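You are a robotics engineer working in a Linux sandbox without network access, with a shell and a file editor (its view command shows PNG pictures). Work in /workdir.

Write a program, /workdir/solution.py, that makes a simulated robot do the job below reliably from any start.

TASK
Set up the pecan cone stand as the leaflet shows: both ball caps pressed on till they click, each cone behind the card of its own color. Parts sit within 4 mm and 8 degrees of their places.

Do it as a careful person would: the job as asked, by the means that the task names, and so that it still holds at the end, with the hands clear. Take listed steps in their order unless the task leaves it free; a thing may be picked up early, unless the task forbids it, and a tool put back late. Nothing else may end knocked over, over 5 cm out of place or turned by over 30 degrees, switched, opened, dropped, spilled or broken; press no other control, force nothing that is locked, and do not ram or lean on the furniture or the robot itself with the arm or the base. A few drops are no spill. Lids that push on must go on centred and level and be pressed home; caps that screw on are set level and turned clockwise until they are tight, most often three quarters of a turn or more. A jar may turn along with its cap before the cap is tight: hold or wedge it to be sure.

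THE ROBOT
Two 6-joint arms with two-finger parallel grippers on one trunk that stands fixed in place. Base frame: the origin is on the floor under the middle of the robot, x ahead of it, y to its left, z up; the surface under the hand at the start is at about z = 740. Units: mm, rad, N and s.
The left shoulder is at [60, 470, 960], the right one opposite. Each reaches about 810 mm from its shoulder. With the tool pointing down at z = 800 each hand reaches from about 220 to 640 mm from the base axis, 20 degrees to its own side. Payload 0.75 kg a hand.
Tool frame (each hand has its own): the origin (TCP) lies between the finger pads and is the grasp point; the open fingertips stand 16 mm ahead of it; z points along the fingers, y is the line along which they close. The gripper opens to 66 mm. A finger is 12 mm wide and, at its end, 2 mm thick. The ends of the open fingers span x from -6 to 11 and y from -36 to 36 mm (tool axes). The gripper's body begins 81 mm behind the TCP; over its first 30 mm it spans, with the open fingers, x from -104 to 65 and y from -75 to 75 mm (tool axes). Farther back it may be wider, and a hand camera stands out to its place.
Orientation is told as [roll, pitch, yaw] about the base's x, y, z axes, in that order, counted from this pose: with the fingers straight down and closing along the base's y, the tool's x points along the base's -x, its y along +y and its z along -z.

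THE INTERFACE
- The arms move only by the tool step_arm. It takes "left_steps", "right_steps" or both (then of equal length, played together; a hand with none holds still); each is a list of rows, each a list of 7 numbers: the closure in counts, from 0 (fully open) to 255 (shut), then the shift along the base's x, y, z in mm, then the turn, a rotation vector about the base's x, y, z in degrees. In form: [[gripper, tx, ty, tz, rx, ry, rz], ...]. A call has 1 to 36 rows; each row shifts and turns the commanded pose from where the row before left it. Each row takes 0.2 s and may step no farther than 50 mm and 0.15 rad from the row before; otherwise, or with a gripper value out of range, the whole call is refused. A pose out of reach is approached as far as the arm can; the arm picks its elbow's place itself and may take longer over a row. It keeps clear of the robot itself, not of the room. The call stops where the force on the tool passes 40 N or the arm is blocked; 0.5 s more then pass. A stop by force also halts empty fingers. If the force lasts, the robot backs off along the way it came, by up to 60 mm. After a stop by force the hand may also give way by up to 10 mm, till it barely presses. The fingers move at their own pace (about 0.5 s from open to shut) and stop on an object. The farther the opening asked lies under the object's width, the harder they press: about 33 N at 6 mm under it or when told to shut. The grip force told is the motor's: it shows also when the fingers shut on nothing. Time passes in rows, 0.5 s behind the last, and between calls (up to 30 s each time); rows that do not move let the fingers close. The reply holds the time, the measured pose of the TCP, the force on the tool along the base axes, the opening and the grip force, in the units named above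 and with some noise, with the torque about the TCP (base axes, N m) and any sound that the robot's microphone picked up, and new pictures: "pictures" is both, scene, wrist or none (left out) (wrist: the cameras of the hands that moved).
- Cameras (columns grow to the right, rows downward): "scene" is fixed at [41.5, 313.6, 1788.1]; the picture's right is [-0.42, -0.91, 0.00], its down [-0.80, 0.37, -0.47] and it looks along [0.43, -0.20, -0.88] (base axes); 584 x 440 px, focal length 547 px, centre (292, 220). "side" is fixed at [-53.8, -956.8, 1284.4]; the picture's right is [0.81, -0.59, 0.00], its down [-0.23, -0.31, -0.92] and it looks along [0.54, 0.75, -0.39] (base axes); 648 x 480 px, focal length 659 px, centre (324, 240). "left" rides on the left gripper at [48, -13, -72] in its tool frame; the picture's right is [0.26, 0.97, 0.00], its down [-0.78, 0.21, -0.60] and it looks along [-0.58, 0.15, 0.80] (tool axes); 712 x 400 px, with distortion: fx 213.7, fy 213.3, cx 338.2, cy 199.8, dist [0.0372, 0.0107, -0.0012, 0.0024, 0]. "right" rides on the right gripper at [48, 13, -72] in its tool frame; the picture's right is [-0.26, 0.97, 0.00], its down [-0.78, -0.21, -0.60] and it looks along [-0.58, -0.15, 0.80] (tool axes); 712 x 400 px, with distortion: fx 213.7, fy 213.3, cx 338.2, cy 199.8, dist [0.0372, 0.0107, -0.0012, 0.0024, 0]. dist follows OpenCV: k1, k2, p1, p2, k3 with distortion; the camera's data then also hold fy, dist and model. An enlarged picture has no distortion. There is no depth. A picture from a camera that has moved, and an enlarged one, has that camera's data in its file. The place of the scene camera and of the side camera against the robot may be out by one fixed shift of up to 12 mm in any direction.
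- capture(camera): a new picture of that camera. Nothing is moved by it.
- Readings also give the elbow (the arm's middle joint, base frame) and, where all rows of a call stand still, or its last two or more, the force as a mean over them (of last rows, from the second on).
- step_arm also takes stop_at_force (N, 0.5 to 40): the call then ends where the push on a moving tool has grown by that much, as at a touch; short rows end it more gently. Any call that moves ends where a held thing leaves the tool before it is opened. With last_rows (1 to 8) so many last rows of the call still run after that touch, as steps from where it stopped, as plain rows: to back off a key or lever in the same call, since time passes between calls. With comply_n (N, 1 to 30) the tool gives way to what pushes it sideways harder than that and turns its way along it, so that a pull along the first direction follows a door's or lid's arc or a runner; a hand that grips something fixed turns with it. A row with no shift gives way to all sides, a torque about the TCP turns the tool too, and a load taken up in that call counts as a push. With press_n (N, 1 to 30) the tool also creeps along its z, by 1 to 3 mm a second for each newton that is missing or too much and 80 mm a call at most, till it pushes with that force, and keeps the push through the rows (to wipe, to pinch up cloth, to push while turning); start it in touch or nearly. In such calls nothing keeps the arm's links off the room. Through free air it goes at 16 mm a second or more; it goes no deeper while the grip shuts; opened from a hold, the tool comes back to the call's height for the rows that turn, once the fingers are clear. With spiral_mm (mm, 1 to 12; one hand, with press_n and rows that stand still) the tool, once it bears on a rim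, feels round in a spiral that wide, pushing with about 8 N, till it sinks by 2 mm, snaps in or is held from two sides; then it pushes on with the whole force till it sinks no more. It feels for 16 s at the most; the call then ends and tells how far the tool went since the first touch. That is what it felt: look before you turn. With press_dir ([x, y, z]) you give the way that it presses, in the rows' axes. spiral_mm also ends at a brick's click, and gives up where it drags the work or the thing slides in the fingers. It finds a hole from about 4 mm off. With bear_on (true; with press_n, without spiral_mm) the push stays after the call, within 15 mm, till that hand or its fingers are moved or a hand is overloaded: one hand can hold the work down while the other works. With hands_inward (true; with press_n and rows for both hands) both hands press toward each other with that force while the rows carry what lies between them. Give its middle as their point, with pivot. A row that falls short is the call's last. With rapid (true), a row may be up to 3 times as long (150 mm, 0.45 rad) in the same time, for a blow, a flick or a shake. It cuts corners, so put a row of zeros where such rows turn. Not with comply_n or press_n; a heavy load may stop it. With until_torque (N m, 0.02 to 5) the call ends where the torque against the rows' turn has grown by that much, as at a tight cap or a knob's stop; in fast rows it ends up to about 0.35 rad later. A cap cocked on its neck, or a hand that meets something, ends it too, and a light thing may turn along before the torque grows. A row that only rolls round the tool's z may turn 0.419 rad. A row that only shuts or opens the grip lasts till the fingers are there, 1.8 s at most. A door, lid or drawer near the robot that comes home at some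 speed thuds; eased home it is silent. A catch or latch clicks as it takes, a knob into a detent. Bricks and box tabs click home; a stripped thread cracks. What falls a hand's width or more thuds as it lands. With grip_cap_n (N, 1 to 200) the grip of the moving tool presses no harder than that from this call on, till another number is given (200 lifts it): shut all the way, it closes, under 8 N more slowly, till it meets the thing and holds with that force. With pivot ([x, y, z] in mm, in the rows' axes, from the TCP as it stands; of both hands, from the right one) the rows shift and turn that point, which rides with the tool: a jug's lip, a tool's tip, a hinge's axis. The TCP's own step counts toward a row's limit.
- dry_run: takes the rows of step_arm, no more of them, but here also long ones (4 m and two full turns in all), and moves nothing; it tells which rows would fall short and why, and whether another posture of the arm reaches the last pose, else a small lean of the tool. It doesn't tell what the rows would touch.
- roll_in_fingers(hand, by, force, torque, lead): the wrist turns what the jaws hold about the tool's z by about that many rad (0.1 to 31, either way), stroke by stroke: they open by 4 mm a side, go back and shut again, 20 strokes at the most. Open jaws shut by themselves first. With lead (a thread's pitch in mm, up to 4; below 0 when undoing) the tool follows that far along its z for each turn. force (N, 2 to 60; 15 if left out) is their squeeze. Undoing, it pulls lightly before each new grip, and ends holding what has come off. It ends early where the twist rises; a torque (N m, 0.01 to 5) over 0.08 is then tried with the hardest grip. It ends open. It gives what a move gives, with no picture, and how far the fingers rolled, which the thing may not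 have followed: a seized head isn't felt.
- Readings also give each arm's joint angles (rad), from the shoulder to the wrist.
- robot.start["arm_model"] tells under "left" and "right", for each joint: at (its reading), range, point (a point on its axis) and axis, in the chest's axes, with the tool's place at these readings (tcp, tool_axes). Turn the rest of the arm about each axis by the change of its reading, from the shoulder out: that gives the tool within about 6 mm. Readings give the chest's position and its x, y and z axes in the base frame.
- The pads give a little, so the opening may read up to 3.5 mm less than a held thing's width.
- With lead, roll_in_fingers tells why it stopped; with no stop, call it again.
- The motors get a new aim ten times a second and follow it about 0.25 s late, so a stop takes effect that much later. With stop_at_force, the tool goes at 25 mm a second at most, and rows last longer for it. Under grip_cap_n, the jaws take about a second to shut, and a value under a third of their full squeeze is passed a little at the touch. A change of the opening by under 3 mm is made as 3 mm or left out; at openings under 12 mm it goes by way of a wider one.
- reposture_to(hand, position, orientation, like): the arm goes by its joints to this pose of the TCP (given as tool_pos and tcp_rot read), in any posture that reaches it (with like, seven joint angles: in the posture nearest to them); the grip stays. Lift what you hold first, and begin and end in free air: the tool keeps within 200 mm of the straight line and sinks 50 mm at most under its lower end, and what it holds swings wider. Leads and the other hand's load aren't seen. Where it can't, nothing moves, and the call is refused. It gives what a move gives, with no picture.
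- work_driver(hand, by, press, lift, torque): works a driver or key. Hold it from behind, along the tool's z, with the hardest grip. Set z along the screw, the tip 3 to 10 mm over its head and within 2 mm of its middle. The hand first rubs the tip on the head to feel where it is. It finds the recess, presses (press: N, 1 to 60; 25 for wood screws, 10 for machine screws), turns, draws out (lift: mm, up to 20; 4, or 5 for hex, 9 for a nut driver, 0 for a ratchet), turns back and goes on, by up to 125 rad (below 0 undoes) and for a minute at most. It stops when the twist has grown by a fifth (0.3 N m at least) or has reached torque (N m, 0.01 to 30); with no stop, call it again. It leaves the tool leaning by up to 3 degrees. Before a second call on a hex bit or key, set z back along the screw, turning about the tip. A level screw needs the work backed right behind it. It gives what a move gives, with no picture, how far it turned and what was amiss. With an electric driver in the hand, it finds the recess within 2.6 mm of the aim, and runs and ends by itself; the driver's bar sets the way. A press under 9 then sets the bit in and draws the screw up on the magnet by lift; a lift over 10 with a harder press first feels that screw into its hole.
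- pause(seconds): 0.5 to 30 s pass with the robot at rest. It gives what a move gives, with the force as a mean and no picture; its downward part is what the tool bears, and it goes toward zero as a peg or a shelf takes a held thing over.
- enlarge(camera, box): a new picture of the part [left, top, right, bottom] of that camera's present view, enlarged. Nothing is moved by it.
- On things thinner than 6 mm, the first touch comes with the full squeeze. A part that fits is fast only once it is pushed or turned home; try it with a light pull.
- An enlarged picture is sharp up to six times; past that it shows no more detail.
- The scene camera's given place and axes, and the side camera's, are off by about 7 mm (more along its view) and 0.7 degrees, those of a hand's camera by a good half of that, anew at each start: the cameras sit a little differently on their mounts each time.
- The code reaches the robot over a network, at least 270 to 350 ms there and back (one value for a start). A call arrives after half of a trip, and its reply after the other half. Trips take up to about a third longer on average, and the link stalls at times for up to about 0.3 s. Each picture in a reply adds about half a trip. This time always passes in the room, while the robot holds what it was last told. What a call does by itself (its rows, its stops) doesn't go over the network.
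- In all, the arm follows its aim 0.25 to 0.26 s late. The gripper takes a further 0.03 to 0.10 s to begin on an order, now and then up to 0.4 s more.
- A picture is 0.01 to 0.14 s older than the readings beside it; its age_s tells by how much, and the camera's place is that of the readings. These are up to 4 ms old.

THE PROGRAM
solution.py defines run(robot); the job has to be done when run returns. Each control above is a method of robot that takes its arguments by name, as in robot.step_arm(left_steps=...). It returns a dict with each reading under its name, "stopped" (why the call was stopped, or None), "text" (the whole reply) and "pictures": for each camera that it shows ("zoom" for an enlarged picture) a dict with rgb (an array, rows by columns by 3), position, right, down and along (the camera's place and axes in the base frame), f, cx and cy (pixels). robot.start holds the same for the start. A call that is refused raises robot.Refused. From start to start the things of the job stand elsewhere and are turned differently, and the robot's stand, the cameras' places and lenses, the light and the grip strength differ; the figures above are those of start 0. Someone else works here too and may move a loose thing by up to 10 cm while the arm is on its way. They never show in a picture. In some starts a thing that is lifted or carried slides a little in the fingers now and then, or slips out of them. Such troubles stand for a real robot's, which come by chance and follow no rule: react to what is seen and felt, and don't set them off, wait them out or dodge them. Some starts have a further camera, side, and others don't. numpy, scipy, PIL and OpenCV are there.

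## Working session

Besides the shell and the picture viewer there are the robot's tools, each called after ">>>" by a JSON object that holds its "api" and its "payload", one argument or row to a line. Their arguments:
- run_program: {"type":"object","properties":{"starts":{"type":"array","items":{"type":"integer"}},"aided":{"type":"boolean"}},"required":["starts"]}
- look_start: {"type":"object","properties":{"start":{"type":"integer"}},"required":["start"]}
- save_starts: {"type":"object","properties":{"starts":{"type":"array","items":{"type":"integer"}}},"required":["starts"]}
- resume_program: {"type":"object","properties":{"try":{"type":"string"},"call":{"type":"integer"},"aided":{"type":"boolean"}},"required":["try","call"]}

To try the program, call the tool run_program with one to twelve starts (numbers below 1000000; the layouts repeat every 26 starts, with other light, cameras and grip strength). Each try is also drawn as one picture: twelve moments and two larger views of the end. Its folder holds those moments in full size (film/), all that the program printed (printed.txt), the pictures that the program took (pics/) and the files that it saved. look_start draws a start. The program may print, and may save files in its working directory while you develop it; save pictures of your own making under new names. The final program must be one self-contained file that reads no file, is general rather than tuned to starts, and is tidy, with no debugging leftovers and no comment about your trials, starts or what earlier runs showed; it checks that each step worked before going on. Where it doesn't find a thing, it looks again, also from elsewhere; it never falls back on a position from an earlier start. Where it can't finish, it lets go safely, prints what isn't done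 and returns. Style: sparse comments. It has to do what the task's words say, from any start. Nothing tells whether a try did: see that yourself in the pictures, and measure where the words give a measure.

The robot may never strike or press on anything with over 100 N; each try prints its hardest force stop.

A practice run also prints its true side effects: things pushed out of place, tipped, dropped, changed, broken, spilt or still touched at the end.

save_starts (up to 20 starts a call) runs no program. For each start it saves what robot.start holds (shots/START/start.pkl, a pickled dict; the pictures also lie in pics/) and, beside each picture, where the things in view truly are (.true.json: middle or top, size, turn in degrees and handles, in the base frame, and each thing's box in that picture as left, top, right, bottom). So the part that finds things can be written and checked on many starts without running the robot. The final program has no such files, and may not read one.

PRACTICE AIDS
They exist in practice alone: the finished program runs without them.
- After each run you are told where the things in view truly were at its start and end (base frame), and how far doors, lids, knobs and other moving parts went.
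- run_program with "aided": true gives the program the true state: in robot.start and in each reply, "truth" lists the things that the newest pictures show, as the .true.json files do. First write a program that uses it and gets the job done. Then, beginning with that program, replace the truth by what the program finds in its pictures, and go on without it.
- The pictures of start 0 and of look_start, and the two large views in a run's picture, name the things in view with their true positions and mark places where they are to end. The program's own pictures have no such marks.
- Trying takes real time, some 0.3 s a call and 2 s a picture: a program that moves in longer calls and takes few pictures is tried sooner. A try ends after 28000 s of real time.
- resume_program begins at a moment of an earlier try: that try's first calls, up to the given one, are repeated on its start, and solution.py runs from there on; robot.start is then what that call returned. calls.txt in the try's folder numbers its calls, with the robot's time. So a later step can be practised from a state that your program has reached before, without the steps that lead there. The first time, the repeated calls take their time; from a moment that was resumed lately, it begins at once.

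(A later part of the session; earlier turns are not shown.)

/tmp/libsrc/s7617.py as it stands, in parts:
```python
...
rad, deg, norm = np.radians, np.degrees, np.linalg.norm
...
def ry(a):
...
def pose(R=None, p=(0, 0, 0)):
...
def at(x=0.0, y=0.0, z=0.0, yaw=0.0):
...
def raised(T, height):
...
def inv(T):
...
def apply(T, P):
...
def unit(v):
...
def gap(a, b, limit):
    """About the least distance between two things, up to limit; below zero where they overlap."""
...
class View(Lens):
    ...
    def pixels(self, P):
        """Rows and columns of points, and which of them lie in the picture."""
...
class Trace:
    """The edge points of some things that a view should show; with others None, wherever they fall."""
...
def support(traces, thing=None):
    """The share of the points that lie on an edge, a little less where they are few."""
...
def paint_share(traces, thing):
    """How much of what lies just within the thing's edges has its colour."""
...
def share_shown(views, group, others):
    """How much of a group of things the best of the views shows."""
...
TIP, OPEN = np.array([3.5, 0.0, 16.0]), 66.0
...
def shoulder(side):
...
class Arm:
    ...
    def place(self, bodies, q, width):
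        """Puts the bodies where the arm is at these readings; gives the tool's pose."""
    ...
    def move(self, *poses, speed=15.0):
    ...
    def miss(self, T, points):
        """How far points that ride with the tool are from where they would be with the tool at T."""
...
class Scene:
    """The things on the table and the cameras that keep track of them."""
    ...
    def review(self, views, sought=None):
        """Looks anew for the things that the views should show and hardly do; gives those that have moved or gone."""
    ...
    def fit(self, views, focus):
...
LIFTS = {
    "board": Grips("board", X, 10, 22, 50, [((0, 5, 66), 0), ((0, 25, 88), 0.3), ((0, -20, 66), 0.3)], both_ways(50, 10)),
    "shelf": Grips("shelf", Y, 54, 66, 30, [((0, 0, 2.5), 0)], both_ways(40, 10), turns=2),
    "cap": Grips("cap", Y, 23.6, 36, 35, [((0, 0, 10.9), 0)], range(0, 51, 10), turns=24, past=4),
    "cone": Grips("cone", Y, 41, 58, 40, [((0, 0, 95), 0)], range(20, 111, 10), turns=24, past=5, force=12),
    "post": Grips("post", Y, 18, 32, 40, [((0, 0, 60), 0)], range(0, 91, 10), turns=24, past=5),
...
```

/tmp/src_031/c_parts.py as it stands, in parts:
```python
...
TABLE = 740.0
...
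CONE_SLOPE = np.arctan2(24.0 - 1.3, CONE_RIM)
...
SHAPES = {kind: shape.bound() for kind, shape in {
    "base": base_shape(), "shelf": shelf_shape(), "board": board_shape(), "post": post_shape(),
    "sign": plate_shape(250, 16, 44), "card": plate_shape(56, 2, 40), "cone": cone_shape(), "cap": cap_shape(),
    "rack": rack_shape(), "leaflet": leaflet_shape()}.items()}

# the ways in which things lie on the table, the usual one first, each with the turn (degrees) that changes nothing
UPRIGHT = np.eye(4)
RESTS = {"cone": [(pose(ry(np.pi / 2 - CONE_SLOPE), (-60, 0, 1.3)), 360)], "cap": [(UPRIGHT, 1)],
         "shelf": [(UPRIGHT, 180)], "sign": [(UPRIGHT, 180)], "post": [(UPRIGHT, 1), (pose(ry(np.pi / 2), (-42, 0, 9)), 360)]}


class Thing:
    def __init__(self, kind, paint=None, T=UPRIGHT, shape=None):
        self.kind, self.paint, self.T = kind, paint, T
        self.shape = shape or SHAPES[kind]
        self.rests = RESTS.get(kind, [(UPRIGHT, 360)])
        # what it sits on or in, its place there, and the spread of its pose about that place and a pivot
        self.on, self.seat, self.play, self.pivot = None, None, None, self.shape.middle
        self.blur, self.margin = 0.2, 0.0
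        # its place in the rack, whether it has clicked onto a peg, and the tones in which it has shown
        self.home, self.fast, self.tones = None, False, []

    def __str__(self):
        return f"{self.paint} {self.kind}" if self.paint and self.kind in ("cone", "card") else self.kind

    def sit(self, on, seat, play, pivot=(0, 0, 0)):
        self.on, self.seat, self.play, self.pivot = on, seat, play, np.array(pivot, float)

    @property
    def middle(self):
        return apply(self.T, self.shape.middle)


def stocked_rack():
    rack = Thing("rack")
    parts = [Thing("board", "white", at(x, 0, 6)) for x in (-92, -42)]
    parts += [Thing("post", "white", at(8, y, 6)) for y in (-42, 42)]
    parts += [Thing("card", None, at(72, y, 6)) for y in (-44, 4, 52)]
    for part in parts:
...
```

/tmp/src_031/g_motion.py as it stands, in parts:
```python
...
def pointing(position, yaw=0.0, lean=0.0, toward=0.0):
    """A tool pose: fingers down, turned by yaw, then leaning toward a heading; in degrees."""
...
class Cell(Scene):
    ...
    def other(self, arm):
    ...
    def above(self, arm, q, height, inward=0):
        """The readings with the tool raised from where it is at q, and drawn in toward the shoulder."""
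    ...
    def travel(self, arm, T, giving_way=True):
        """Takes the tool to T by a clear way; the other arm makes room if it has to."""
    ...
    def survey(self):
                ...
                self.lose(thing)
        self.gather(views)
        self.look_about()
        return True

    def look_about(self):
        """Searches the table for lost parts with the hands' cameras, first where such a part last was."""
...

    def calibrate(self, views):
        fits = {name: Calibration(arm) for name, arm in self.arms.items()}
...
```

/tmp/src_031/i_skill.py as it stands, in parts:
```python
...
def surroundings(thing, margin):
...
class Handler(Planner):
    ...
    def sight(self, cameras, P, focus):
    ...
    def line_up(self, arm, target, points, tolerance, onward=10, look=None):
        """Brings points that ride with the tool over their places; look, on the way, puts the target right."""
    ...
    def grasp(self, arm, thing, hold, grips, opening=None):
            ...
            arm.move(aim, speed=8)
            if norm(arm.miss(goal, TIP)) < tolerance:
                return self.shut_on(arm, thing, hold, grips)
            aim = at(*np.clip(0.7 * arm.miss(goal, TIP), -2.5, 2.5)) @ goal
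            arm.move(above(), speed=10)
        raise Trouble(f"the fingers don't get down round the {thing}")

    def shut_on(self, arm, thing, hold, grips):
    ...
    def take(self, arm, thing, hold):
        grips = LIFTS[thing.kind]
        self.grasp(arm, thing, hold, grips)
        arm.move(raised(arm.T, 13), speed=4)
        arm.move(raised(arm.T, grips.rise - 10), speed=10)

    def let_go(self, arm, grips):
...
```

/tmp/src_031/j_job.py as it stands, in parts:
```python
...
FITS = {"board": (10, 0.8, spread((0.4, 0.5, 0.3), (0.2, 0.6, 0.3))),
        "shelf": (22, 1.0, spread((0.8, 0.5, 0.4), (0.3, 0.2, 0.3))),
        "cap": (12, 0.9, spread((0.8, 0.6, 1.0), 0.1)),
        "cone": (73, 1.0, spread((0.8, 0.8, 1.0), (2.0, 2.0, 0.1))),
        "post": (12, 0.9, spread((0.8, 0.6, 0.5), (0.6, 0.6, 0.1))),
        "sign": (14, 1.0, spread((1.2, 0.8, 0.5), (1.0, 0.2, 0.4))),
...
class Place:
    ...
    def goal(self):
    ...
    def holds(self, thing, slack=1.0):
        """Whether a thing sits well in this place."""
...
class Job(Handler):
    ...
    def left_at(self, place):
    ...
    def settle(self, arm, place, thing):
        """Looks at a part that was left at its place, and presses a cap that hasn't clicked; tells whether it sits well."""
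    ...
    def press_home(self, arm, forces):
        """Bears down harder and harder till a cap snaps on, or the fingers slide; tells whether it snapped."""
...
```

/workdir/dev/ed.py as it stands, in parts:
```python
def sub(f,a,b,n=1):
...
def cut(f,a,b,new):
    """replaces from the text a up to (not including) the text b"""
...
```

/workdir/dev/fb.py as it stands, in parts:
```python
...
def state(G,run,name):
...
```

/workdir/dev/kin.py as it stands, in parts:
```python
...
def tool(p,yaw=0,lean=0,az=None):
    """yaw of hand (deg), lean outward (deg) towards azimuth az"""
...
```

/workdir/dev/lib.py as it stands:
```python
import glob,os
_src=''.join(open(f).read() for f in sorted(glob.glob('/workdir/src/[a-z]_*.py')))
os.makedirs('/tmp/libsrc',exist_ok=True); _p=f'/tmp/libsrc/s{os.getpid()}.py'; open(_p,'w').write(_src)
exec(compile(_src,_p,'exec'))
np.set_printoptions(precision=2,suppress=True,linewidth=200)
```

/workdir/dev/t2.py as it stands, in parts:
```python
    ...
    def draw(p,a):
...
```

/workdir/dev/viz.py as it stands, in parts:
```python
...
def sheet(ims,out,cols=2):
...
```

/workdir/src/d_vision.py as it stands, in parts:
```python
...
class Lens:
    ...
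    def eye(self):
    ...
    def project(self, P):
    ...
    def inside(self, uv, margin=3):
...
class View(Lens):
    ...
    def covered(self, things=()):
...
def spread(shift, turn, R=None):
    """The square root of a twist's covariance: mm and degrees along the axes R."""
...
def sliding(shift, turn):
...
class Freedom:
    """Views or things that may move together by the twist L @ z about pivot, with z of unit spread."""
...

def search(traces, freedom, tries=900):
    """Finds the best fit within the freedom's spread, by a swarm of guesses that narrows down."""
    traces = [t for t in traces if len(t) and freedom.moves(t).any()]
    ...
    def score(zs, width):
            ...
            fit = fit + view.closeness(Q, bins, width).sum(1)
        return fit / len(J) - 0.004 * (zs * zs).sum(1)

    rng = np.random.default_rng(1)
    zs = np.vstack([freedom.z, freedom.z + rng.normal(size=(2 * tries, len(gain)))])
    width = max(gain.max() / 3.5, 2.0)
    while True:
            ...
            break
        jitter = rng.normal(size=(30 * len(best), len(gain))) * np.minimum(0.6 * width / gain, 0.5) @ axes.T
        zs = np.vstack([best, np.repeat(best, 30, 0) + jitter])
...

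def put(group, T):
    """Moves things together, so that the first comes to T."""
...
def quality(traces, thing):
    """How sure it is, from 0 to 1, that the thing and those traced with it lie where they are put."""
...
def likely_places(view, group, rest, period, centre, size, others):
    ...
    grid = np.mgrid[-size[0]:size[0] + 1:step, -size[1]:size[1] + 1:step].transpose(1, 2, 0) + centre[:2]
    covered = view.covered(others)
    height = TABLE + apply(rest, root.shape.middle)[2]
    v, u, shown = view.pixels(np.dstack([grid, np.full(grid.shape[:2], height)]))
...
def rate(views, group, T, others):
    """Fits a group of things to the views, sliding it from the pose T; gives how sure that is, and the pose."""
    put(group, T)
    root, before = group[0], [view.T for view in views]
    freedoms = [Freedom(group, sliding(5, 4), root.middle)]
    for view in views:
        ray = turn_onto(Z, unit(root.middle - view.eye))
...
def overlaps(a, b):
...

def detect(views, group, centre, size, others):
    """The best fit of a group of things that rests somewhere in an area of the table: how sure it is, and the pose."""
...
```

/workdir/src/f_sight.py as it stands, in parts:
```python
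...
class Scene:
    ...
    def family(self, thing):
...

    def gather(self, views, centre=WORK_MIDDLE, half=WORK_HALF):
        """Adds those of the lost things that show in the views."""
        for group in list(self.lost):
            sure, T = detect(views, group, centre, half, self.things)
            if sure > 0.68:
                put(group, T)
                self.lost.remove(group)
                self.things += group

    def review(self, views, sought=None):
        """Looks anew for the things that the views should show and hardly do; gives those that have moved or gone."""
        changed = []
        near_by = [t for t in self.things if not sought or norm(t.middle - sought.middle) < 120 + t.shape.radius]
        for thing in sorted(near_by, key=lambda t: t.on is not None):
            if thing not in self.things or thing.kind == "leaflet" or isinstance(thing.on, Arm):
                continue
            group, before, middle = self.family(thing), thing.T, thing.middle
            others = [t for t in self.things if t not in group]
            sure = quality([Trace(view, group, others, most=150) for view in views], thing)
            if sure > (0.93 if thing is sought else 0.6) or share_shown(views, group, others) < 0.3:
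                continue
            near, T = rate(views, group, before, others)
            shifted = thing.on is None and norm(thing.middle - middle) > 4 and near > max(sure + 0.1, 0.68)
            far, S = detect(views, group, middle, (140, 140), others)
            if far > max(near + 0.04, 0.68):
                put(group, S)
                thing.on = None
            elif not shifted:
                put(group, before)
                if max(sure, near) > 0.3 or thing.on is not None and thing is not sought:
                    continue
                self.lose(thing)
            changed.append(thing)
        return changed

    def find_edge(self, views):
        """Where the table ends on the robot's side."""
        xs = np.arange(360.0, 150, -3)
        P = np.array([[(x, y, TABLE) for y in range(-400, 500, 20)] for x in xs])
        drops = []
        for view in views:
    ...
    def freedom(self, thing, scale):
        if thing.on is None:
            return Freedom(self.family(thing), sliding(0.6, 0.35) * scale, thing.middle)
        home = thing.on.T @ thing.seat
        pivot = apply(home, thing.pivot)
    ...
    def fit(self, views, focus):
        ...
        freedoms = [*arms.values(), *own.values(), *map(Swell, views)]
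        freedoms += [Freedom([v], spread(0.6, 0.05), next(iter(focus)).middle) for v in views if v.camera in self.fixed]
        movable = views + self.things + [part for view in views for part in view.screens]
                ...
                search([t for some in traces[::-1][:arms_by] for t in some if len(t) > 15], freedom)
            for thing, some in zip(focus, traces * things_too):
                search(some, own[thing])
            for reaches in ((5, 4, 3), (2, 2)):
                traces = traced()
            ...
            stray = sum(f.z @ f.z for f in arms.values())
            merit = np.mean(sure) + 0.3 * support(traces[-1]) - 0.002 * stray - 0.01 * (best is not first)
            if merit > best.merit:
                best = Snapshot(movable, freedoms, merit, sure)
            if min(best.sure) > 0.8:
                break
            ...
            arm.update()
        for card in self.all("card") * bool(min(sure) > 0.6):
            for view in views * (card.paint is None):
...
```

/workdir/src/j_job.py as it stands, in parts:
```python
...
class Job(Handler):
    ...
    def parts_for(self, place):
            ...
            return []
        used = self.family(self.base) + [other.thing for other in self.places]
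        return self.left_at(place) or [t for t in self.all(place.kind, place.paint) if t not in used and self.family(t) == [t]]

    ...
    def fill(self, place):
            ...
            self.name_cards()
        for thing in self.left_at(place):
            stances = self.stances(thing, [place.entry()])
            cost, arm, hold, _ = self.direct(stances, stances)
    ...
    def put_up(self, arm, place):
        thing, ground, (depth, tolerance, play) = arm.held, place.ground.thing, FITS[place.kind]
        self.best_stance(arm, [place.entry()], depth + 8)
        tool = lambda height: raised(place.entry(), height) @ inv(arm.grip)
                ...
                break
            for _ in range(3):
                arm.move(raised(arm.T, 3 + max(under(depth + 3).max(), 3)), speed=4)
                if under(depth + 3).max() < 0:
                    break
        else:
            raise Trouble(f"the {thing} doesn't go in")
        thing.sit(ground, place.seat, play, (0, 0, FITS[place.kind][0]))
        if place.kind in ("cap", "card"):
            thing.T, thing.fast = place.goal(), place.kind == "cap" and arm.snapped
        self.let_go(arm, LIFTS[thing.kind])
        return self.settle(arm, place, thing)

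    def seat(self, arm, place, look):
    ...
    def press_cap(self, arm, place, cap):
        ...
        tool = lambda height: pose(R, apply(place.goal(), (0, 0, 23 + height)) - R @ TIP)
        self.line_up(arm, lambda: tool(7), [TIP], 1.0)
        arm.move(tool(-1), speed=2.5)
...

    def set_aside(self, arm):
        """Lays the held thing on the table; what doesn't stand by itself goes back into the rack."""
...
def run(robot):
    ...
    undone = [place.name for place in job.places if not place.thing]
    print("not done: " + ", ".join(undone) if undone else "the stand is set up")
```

```bash
cd /workdir && cat /tmp/rp1.txt /tmp/rp2.txt | tail -12 | cut -c1-200; ls -d runs/02[2-9]* runs/03* | tr '\n' ' '; grep -B12 "left the tool" runs/026_start0/dev.txt | grep -v descend | cut -c1-170; grep -B22 "left the tool" runs/030_start0/dev.txt | grep -v descend | cut -c1-170;  grep -B6 "left the tool" runs/031_start57/dev.txt | grep -v descend | cut -c1-170
```

```text
the right ball cap doesn't click; looking again
the right ball cap doesn't click; looking again
the right ball cap doesn't click; looking again
the right ball cap doesn't click; looking again
the right ball cap doesn't click; looking again
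the right ball cap doesn't click; looking again
the right ball cap doesn't click; looking again
the right ball cap doesn't click; looking again
the right ball cap doesn't click; looking again
giving up: the right ball cap doesn't click
not done: right ball cap, blue back cone, green back cone, red back cone, left sign post, right sign post, sign, blue front cone, green front cone, red front cone, blue card, green card, red card
031_start55 done 620 56
runs/022_start0 runs/022_start27 runs/022_start29 runs/022_start30 runs/023_start0 runs/024_start0 runs/025_start0 runs/026_start0 runs/027_start0 runs/028_start0 runs/029_start0 runs/029_start27 runs/030_start0 runs/030_start27 runs/030_start30 runs/030_start37 runs/031_start26 runs/031_start55 runs/031_start57 runs/031_start60 [344] set_fingers 36 -> 35.5
[345] move miss [ 0.9 -1.   3.2] [ 0.  -0.3 -0.4] z 889.6 F [1.7, 1.0, -4.9]
[348] look8 right0.84,scene0.83,side0.81 cap 0.83 d[0.2 0.  0.4] [0.1 0.1 0. ] rb[ 0.2  0.3 -0.2]0.10 1.0s
[348] CHECKPOINT right ball cap wall 113s
[348] grasp left blue cone at [398. 411. 741.] lean 19
[349] set_fingers 58 -> 58.0
[351] look9 left0.89 blue cone 0.91 d[-1.1 -0.3  0. ] [-0.   0.   0.3] lb[0.1 0.4 0.8]0.38 0.2s
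[354] move miss [2.3 0.5 1.5] [ 0.1 -0.4 -0.2] z 767.8 F [-3.8, 0.9, 3.1]
[355] set_fingers 0 -> 41.2
[356] move miss [0.6 0.6 1.9] [-0.1 -0.3 -0.2] z 777.4 F [8.4, -0.7, -5.6]
[357] !! stopped in row 6 (left hand): the held thing left the tool; the commanded pose is now the measured one ['stopped in row 6 (left hand): the held thing left the to
[383] grasp right cap at [324.  17. 838.] lean 40
[384] set_fingers 36 -> 35.5
[387] look44 right0.93 cap 0.91 d[-0.1  0.2 -0.6] [-0.   0.  -0.1] rb[-0.2  0.3 -0.1]0.43 0.2s
[389] review []
[392] move miss [ 0.6 -0.6 -0.7] [ 0.2 -0.3  0.1] z 855.8 F [1.0, 0.1, 3.7]
[393] set_fingers 0 -> 22.4
[394] move miss [ 0.4 -0.2  5. ] [ 0.3 -0.2  0. ] z 863.6 F [3.2, 2.8, -8.2]
[395] move miss [1.  0.9 7.2] [ 0.7 -0.6  0. ] z 881.5 F [1.0, 1.2, -8.3]
[395] put_up right right ball cap
[400] look45 right0.38,scene0.09,side0.16 cap 0.84 d[-1.5 -0.2 -2.6] [ 0.2 -0.4  0.2] | base 0.06 d[0.3 0.8 0. ] [ 0.  -0.  -0.9] rb[ 0.1  0.2 -1.1]0.30 2.1s
[400] TROUBLE the base isn't to be seen where it should be
[400] recover ...
[410] review [('base', [437.0, 34.0, 748.0], False)]
[434] recover lost ['base']
[434] TROUBLE the stand isn't to be found
[434] recover ...
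[445] review []
[469] recover lost ['base']
[469] TROUBLE the stand isn't to be found
[469] recover ...
[473] !! stopped in row 8 (right hand): the held thing left the tool; the commanded pose is now the measured one ['heard: thud', 'stopped in row 8 (right hand): the held 
[215] look23 left0.91 shelf 0.86 d[0.5 0.  0. ] [ 0.   0.  -0.1] lb[1.1 0.2 0.1]0.29 0.2s
[217] review []
[219] move miss [-0.1  0.5 -0.7] [-0.2  0.   0.1] z 768.7 F [1.9, -0.8, 4.3]
[220] set_fingers 0 -> 53.4
[221] move miss [ 0.7 -0.1  1.3] [ 0.1  0.1 -0.1] z 780.1 F [4.2, -4.1, -7.5]
[222] !! stopped in row 5 (left hand): the held thing left the tool; the commanded pose is now the measured one ['stopped in row 5 (left hand): the held thing left the to
```

```bash
cd /workdir && grep -H "review \[(" runs/031_*/dev.txt | cut -c5-200; cat > /tmp/a3.py <<'EOF'
import sys; sys.path.insert(0,'/workdir/dev')
from lib import *; from fb import *; from viz import draw,sheet
G=Scene.fit.__globals__; ims=[]; de=detect; ra=rate
def de2(views,group,*a):
    r=de(views,group,*a); print('  detect',group[0],round(r[0],2),apply(r[1],group[0].shape.middle)); return r
G['detect']=de2
for spec in sys.argv[1:]:
    run_,n=spec.split(':'); job,views,sought=state(G,run_,n); T0={t:t.T.copy() for t in job.things}
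    print(spec,'sought',sought)
    ims+=[draw([Trace(v,job.things,most=900)],1) for v in views[:3]]
    ch=job.review(views,sought)
    for t in ch:
        T=t.T; t.T=T0[t]; others=[o for o in job.things if o is not t]
        tr=[Trace(v,[t],others,most=150) for v in views]
        print('  changed',t,t.middle,'->',apply(T,t.shape.middle),[(len(x),round(support([x]),2),round(paint_share([x],t),2) if t.paint else 0) for x in tr],round(share_shown(views,[t],others),2))
sheet(ims,'/tmp/v.jpg',3)
EOF
export OMP_NUM_THREADS=1; ls runs/031_start60/fits | grep r | tr '\n' ' '
```

```text
/031_start57/dev.txt:[1383] review [('red cone', [625.0, 361.0, 753.0], True)]
/031_start60/dev.txt:[299] review [('cap', [305.0, -156.0, 751.0], False)]
/031_start60/dev.txt:[617] review [('sign', [614.0, -271.0, 762.0], True)]
/031_start60/dev.txt:[628] review [('sign', [624.0, -229.0, 762.0], True)]
/031_start60/dev.txt:[783] review [('red cone', [563.0, 334.0, 753.0], True)]
/031_start60/dev.txt:[800] review [('red cone', [563.0, 334.0, 753.0], True)]
r0065.pkl r0088.pkl r0116.pkl r0147.pkl r0182.pkl r0221.pkl r0260.pkl r0299.pkl r0312.pkl r0318.pkl r0350.pkl r0382.pkl r0417.pkl r0450.pkl r0480.pkl r0588.pkl r0617.pkl r0628.pkl r0634.pkl r0669.pkl r0718.pkl r0750.pkl r0783.pkl r0794.pkl r0800.pkl r0811.pkl r0817.pkl r0857.pkl r0889.pkl r0975.pkl 
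```

```bash
cd /workdir && export OMP_NUM_THREADS=1; python3 /tmp/a3.py 031_start60:r0299 031_start60:r0617 031_start60:r0783 031_start60:r0800; sed -n '/^\[783\]/,/^\[812\]/p' runs/031_start60/dev.txt | grep -v descend | cut -c1-160; sed -n '/^\[299\]/,/^\[313\]/p' runs/031_start60/dev.txt | grep -v descend | cut -c1-160
```

```text
031_start60:r0299 sought cap
  detect rack 0.84 [ 484.38 -285.76  748.  ]
  detect cap 0.89 [ 291.74 -211.63  750.9 ]
  detect cap 0.0 [ 305.33 -157.17  750.9 ]
  changed cap [ 305.32 -156.37  750.9 ] -> [ 305.32 -156.37  750.9 ] [(19, 0.33, 0.05), (0, 0.0, 0.5), (8, 0.6, 0.4)] 0.42
031_start60:r0617 sought post
  detect sign 0.82 [ 613.99 -270.72  762.  ]
  detect post 0.32 [ 557.84 -259.64  781.5 ]
  changed sign [ 622.62 -228.7   762.  ] -> [ 613.99 -270.72  762.  ] [(114, 0.35, 0.67), (6, 0.59, 0.88), (98, 0.6, 0.98)] 0.68
031_start60:r0783 sought red cone
  detect red cone 0.91 [562.92 334.26 753.33]
  changed red cone [564.76 334.2  753.33] -> [562.92 334.26 753.33] [(83, 0.78, 0.82), (51, 0.67, 0.78), (9, 0.55, 0.83)] 0.8
031_start60:r0800 sought red cone
  detect red cone 0.92 [562.89 334.36 753.33]
  changed red cone [563.86 334.35 753.33] -> [562.89 334.36 753.33] [(117, 0.81, 0.84), (52, 0.85, 0.79), (9, 0.67, 0.83)] 0.83
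[783] review [('red cone', [563.0, 334.0, 753.0], True)]
[783] TROUBLE the red cone isn't where it was
[783] recover ...
[794] review []
[794] recover lost []
[794] grasp left red cone at [503. 334. 741.] lean 9
[795] set_fingers 58 -> 57.8
[798] look87 left0.86 red cone 0.82 d[0.9 0.1 0. ] [-0.  0. -0.] lb[ 0.5 -0.1  0.5]0.15 0.1s
[800] review [('red cone', [563.0, 334.0, 753.0], True)]
[800] TROUBLE the red cone isn't where it was
[800] recover ...
[811] review []
[811] recover lost []
[811] grasp left red cone at [503. 334. 741.] lean 17
[812] set_fingers 58 -> 57.8
[299] review [('cap', [305.0, -156.0, 751.0], False)]
[299] TROUBLE the cap isn't where it was
[299] recover ...
[312] review []
[312] recover lost []
[312] grasp right cap at [ 293. -211.  740.] lean 10
[313] set_fingers 36 -> 36.5
```

View /tmp/v.jpg

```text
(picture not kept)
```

```bash
cd /workdir && cat /tmp/fb1.txt | awk '{n++;a+=$5;b+=$6;c+=$7;d+=$8;t+=$10} END{print n,a/n,b/n,c/n,d/n,t/n}';  cat /tmp/fb1.txt | awk '$6<$5-0.04 || $8<$7-0.04 || $6<0.6' | head -20; python3 - <<'EOF'
import sys; sys.path.insert(0,'dev')
from ed import *
# parts
cut('c_parts.py','# the ways in which things lie on the table','def stocked_rack','''# the ways in which things lie on the table, the usual one first, each with the turn (degrees) that changes nothing
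UPRIGHT = np.eye(4)
RESTS = {"cone": [(pose(ry(np.pi / 2 - CONE_SLOPE), (-60, 0, 1.3)), 360)], "cap": [(UPRIGHT, 1)],
         "shelf": [(UPRIGHT, 180)], "sign": [(UPRIGHT, 180)], "post": [(UPRIGHT, 1), (pose(ry(np.pi / 2), (-42, 0, 9)), 360)]}
# the flat parts that something may fall on
FLOORS = {"rack": 16, "base": 16, "shelf": 10}


class Thing:
    def __init__(self, kind, paint=None, T=UPRIGHT, shape=None):
        self.kind, self.paint, self.T = kind, paint, T
        self.shape = shape or SHAPES[kind]
        self.rests = RESTS.get(kind, [(UPRIGHT, 360)])
        # what it sits on or in, its place there, and the spread of its pose about that place and a pivot
        self.on, self.seat, self.play, self.pivot = None, None, None, self.shape.middle
        self.blur, self.margin = 0.2, 0.0
        # its place in the rack, whether it has clicked onto a peg, and the tones in which it has shown
        self.home, self.fast, self.tones = None, False, []
        # whether it lies as it fell, and the poses that it may have fallen back or on into
        self.fallen, self.berths = False, []

    def __str__(self):
        return f"{self.paint} {self.kind}" if self.paint and self.kind in ("cone", "card") else self.kind

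    def sit(self, on, seat, play, pivot=(0, 0, 0)):
        self.on, self.seat, self.play, self.pivot, self.fallen = on, seat, play, np.array(pivot, float), False

    @property
    def middle(self):
        return apply(self.T, self.shape.middle)


''')
# vision
sub('d_vision.py','''def search(traces, freedom, tries=900):
    """Finds the best fit within the freedom's spread, by a swarm of guesses that narrows down."""''','''def search(traces, freedom, tries=900, scale=1):
    """Finds the best fit within so many times the freedom's spread, by a swarm of guesses that narrows down."""''')
sub('d_vision.py','return fit / len(J) - 0.004 * (zs * zs).sum(1)','return fit / len(J) - 0.004 * (zs * zs).sum(1) / scale ** 2')
sub('d_vision.py','''freedom.z + rng.normal(size=(2 * tries, len(gain)))])
    width = max(gain.max() / 3.5, 2.0)''','''freedom.z + scale * rng.normal(size=(2 * tries, len(gain)))])
    width = max(scale * gain.max() / 3.5, 2.0)''')
sub('d_vision.py','np.minimum(0.6 * width / gain, 0.5) @ axes.T','np.minimum(0.6 * width / gain, 0.5 * scale) @ axes.T')
sub('d_vision.py','    covered = view.covered(others)\n    height','    covered = view.covered([t for t in others if not (root.fallen and t.kind in FLOORS)])\n    height')
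sub('d_vision.py','''    """Fits a group of things to the views, sliding it from the pose T; gives how sure that is, and the pose."""
    put(group, T)
    root, before = group[0], [view.T for view in views]
    freedoms = [Freedom(group, sliding(5, 4), root.middle)]
''','''    """Fits a group of things to the views, starting from the pose T; gives how sure that is, and the pose."""
    put(group, T)
    root, before = group[0], [view.T for view in views]
    freedoms = [Freedom(group, spread(4, 4) if root.fallen else sliding(5, 4), root.middle)]
    if root.fallen:
        search([Trace(view, group, others) for view in views], freedoms[0], 450)
''')
cut('d_vision.py','def detect(views',None,'''def levels(thing, centre, size, others):
    """The heights over the table at which a thing may lie in an area."""
    near = [t for t in others if t.kind in FLOORS and norm((t.middle - centre)[:2]) < norm(size) + 60]
    return sorted({0, *(round(t.T[2, 3] - TABLE + FLOORS[t.kind]) for t in near * thing.fallen)})


def detect(views, group, centre, size, others):
    """The best fit of a group of things that rests somewhere in an area of the table: how sure it is, and the pose."""
    root, before, centre = group[0], group[0].T, np.array(centre, float)
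    places = ((view, T) for view in views[:1 if root.fallen else None] for level in levels(root, centre, size, others)
              for rest, period in root.rests
              for T in likely_places(view, group, raised(rest, level), period, centre, size, others))
    berths = [rate(views, group, T, others) for T in root.berths * root.fallen]
    best = max([(0.0, before), *berths], key=lambda fit: fit[0])
    apart = lambda: not any(overlaps(root, other) for other in others)
    for view, T in places:
        if best[0] > 0.88:
            break
        sure, T = rate([view], group, T, others)
        if sure > max(0.55, best[0] - 0.05) and apart():
            sure, T = rate(views, group, T, others)
            if sure > best[0] and apart():
                best = sure, T
    put(group, before)
    return best
''')
# sight
cut('f_sight.py','    def gather(self','    def find_edge','''    def gather(self, views, centre=WORK_MIDDLE, half=WORK_HALF):
        """Adds those of the lost things that show in the views; for a fallen one, the first has to be a hand's."""
        for group in [group for group in self.lost if views[0].camera in self.arms or not group[0].fallen]:
            sure, T = detect(views, group, centre, half, self.things)
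            if sure > 0.68:
                self.lost.remove(group)
                self.things += group
                self.find_at(group, T)

    def find_at(self, group, T):
        put(group, T)
        thing, thing.on = group[0], None
        floors = [t for t in self.things if t.kind in FLOORS and t.middle[2] < thing.middle[2] - 4 and gap(thing, t, 3) < 3]
        if thing.fallen and floors:
            thing.on = max(floors, key=lambda t: t.middle[2])

    def review(self, views, sought=None):
        """Looks anew for the things that the views should show and hardly do; gives those that have moved or gone."""
        changed = []
        near_by = [t for t in self.things if not sought or norm(t.middle - sought.middle) < 120 + t.shape.radius]
        for thing in sorted(near_by, key=lambda t: t.on is not None):
            if thing not in self.things or thing.kind == "leaflet" or isinstance(thing.on, Arm):
                continue
            group, before = self.family(thing), copy(thing)
            others = [t for t in self.things if t not in group]
            sure = quality([Trace(view, group, others, most=150) for view in views], thing)
            shown = share_shown(views, group, others)
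            if sure > (0.93 if thing is sought else 0.6) or shown < 0.3 or thing.fallen and sure > 0.5:
                continue
            near, T = rate(views, group, before.T, others)
            far, S = detect(views, group, before.middle, (140, 140), others)
            if far > max(near + (0.04 if thing is sought or not sought else 0.2), 0.68):
                T = S
            elif near < max(sure + 0.1, 0.68) or thing.on is not None:
                T = before.T
            put(group, before.T)
            if norm(apply(T, thing.shape.middle) - before.middle) > 4:
                self.find_at(group, T)
                changed.append(thing)
            elif max(sure, near) < 0.3 and (thing is sought or thing.on is None and shown > 0.6):
                self.lose(thing)
                changed.append(thing)
        return changed

''')
sub('f_sight.py','''        if thing.on is None:
            return Freedom(self.family(thing), sliding(0.6, 0.35) * scale, thing.middle)
''','''        if thing.on is None or thing.fallen:
            L = spread((0.6, 0.6, 0.3), 0.35) if thing.fallen else sliding(0.6, 0.35)
            return Freedom(self.family(thing), L * scale, thing.middle)
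''')
sub('f_sight.py','next(iter(focus)).middle) for v','next(iter([*focus, *self.things])).middle) for v')
sub('f_sight.py','''            for thing, some in zip(focus, traces * things_too):
                search(some, own[thing])
''','''            for thing, some in zip(focus, traces * things_too):
                search(some, own[thing], scale=3 if isinstance(thing.on, Arm) and not afresh and best.sure[0] < 0.6 else 1)
''')
sub('f_sight.py','merit = np.mean(sure) + 0.3','merit = np.mean(sure or 0) + 0.3')
sub('f_sight.py','if min(best.sure) > 0.8:','if min(best.sure, default=0) > 0.8:')
sub('f_sight.py','bool(min(sure) > 0.6)','bool(min(sure, default=0) > 0.6)')
# motion
cut('g_motion.py','    def look_about(self):','    def calibrate','''    def look_about(self, views):
        """Searches the table for lost parts with the hands' cameras, first where such a part last was."""
        wanted = lambda: [group[0] for group in self.lost if group[0].kind != "leaflet"]
        spots = [np.array([x, y, TABLE]) for x in (340, 520, 700) for y in (-390, -130, 130, 390)]
        spots += [np.r_[thing.middle[:2], TABLE] for thing in wanted() if thing.fallen]
        while wanted() and spots:
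            spot = spots.pop(np.argmin([norm(spot - wanted()[0].middle) for spot in spots]))
            arm = self.arms["left" if spot[1] > 0 else "right"]
            ahead = unit((spot - shoulder(arm.side)) * [1, 1, 0])
            heading = deg(np.arctan2(ahead[1], ahead[0]))
            lean = np.clip((norm(spot - shoulder(arm.side)) - 420) / 10, 0, 30)
            with suppress(Trouble):
                self.travel(arm, pointing(spot - (40 + 5 * lean) * ahead + 240 * Z, heading, lean, heading))
                close = self.snap(arm.name, round_about(spot, 150))
                self.fit([close], {})
                self.gather([close, *(view for view in views if view.inside(view.project(spot)[0]))], spot, (160, 190))

''')
sub('g_motion.py','''        self.gather(views)
        self.look_about()
''','''        self.gather(views)
        self.look_about([view for view in views if view.camera in self.fixed])
''')
# skills
sub('i_skill.py','''        self.gather(views)
        self.look_about()
''','''        self.gather(views)
        self.look_about(views)
''')
sub('i_skill.py','''            self.lose(thing)
            arm.held = None
''','''            self.lose(thing)
            arm.held, thing.fallen = None, thing.kind != "base"
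''')
sub('i_skill.py','''            if norm(arm.miss(goal, TIP)) < tolerance:
                return self.shut_on(arm, thing, hold, grips)
            aim = at(*np.clip(0.7 * arm.miss(goal, TIP), -2.5, 2.5)) @ goal
            arm.move(above(), speed=10)
''','''            miss = arm.miss(goal, TIP)
            if norm(miss) < tolerance:
                return self.shut_on(arm, thing, hold, grips)
            if norm(miss) > 7:
                break
            aim = at(*np.clip(0.7 * miss, -2.5, 2.5)) @ goal
            arm.move(above(), speed=10)
''')
sub('i_skill.py','''        self.grasp(arm, thing, hold, grips)
        arm.move(raised(arm.T, 13), speed=4)
''','''        self.grasp(arm, thing, hold, grips)
        thing.berths = [thing.T]
        arm.move(raised(arm.T, 13), speed=4)
''')
# job
sub('j_job.py','''        used = self.family(self.base) + [other.thing for other in self.places]
''','''        used = [t for t in self.family(self.base) if not t.fallen] + [other.thing for other in self.places]
''')
sub('j_job.py','''        for thing in self.left_at(place):
            stances''','''        for thing in self.all(place.kind, place.paint):
            if thing.fallen and place.holds(thing, 1.5):
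                self.leave(thing, place)
        for thing in self.left_at(place):
            stances''')
sub('j_job.py','''        thing, ground, (depth, tolerance, play) = arm.held, place.ground.thing, FITS[place.kind]
''','''        thing, ground, (depth, tolerance, _) = arm.held, place.ground.thing, FITS[place.kind]
        thing.berths.append(place.goal())
''')
sub('j_job.py','''        thing.sit(ground, place.seat, play, (0, 0, FITS[place.kind][0]))
        if place.kind in ("cap", "card"):
            thing.T, thing.fast = place.goal(), place.kind == "cap" and arm.snapped
        self.let_go(arm, LIFTS[thing.kind])
        return self.settle(arm, place, thing)
''','''        self.leave(thing, place)
        self.let_go(arm, LIFTS[thing.kind])
        thing.fast = place.kind == "cap" and arm.snapped
        return self.settle(arm, place, thing)

    def leave(self, thing, place):
        depth, _, play = FITS[place.kind]
        thing.sit(place.ground.thing, place.seat, play, (0, 0, depth))
        if place.kind in ("cap", "card"):
            thing.T = place.goal()
''')
cut('j_job.py','''        self.line_up(arm, lambda: tool(7), [TIP], 1.0)''','    def set_aside','''        for _ in range(3):
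            self.line_up(arm, lambda: tool(7), [TIP], 1.0)
            arm.move(tool(-1), speed=2.5)
            self.press_home(arm, (9, 13, 16, 19, 22))
            arm.move(raised(arm.T, 25), speed=10)
            cap.fast = arm.snapped
            self.sight([arm.name, *self.fixed], place.surroundings(), {cap: 3, self.base: 3})
            if cap.fast or not place.holds(cap):
                break

''')
sub('j_job.py','''    print("not done: "''','''    undone += [f"the click of the {p.name}" for p in job.places if p.kind == "cap" and p.thing and not p.thing.fast]
    print("not done: "''')
EOF
cat >> dev/lib.py <<'EOF'
def upgrade(job):
    for t in job.things+[t for g in job.lost for t in g]:
        for k,v in Thing('cap').__dict__.items(): t.__dict__.setdefault(k,v)
EOF
grep -n "def review" -B2 -A3 src/f_sight.py | head -20
```

```text
280 0.8625 0.872893 0.844071 0.851393 0.856071
60 11 base 2 0.88 0.81 0.80 0.71 0.0 0.2 [-0. -0.  0.]
60 46 green_cone 1 0.90 0.81 0.90 0.83 0.9 0.1 [-0.8  0.4  0. ]
60 51 red_cone 3 0.89 0.82 0.80 0.81 0.5 2.1 [ 0.2  0.4 -0.2]
26 42 cap 3 0.55 0.57 0.85 0.85 0.1 2.4 [-0.1  0.   0. ]
26 43 cap 3 0.59 0.59 0.86 0.86 0.1 2.2 [-0.  -0.1  0. ]
26 66 post 3 0.95 0.87 0.85 0.82 0.4 1.4 [ 0.  -0.4  0.1]
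26 91 red_cone 1 0.84 0.67 0.97 0.83 3.5 0.5 [-3.1 -1.6  0. ]
55 37 cap 1 0.87 0.81 0.78 0.89 0.9 0.1 [-0.8 -0.3  0. ]
111-            thing.on = max(floors, key=lambda t: t.middle[2])
112-
113:    def review(self, views, sought=None):
114-        """Looks anew for the things that the views should show and hardly do; gives those that have moved or gone."""
115-        changed = []
116-        near_by = [t for t in self.things if not sought or norm(t.middle - sought.middle) < 120 + t.shape.radius]
```

```bash
cd /workdir && grep -n "LIFTS\[\|\.rests" src/*.py | cut -c1-170
```

```text
src/c_parts.py:108:        self.rests = RESTS.get(kind, [(UPRIGHT, 360)])
src/d_vision.py:433:              for rest, period in root.rests
src/h_plan.py:42:LIFTS["sign"].turns = LIFTS["shelf"].turns
src/h_plan.py:139:        grips = LIFTS[thing.kind]
src/h_plan.py:171:        grips = copy(LIFTS[thing.kind])
src/h_plan.py:210:        rest, period = thing.rests[0]
src/i_skill.py:64:        grips = LIFTS[thing.kind]
src/i_skill.py:77:        grips = copy(LIFTS[arm.held.kind])
src/i_skill.py:103:        self.let_go(arm, LIFTS[thing.kind])
src/i_skill.py:134:        thing, taker, grips = giver.held, self.other(giver), LIFTS[giver.held.kind]
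src/j_job.py:89:                arm, grips, ok = near if place.kind in ("board", "card") else self.other(near), LIFTS[place.kind], costs < 9
src/j_job.py:140:                arm.set_fingers(LIFTS[thing.kind].opening)
src/j_job.py:141:                self.travel(arm, raised(place.entry() @ hold, LIFTS[thing.kind].rise))
src/j_job.py:181:        if self.crowding(arm, thing, tool(0), LIFTS[thing.kind], 0) == np.inf:
src/j_job.py:203:        self.let_go(arm, LIFTS[thing.kind])
src/j_job.py:293:                return self.let_go(arm, LIFTS[arm.held.kind])
```

```bash
cd /workdir && cat > /tmp/a4.py <<'EOF'
import sys; sys.path.insert(0,'/workdir/dev')
from lib import *; from fb import *; import glob
best={}
for run_ in ('031_start60','031_start26'):
    for f in sorted(glob.glob(f'runs/{run_}/fits/f*.pkl'))[64:]:
        job,views,focus=state(globals(),run_,f[-8:-4]); t=next(iter(focus))
        if t.kind not in ('sign','card'): continue
        job.fit(views,focus)
        for t in job.all('sign')+job.all('card'):
          for v in views:
            L,th,H=2*t.shape.box_half
            for s in (1,-1):
                e=apply(inv(t.T),v.eye)-t.shape.middle; sc=s*unit(e)[1]*v.f/norm(e)
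                if s*unit(e)[1]<0.35: continue
                zs,xs=np.mgrid[H:0:-0.25,L/2:-L/2:-0.25]; P=apply(t.T,np.dstack([s*xs,0*xs+s*th/2,zs]))
                r,c,ok=v.pixels(P); vis=(ok&~v.covered([])[r,c]).mean(); sc*=vis**4
                k=(t.kind,t.paint,s)
                if sc>best.get(k,(0,))[0]: best[k]=sc,v.rgb[r,c]
rows=[np.hstack([best.get(('card',p,s),(0,np.zeros((160,224,3),np.uint8)))[1] for p in ('red','green','blue')]+[np.zeros((160,328,3),np.uint8)]) for s in (1,-1)]+[best[('sign','dark',s)][1] for s in (1,-1) if ('sign','dark',s) in best]
cv2.imwrite('/tmp/v.jpg',np.vstack(rows)[...,::-1]); print({k:round(v[0],1) for k,v in best.items()})
EOF
export OMP_NUM_THREADS=1; python3 /tmp/a4.py
```

```text
{('card', None, 1): np.float64(0.2), ('card', None, -1): np.float64(0.3), ('sign', 'dark', -1): np.float64(1.9), ('card', 'green', -1): np.float64(3.2), ('card', 'blue', -1): np.float64(3.1), ('card', 'red', -1): np.float64(3.3)}
```

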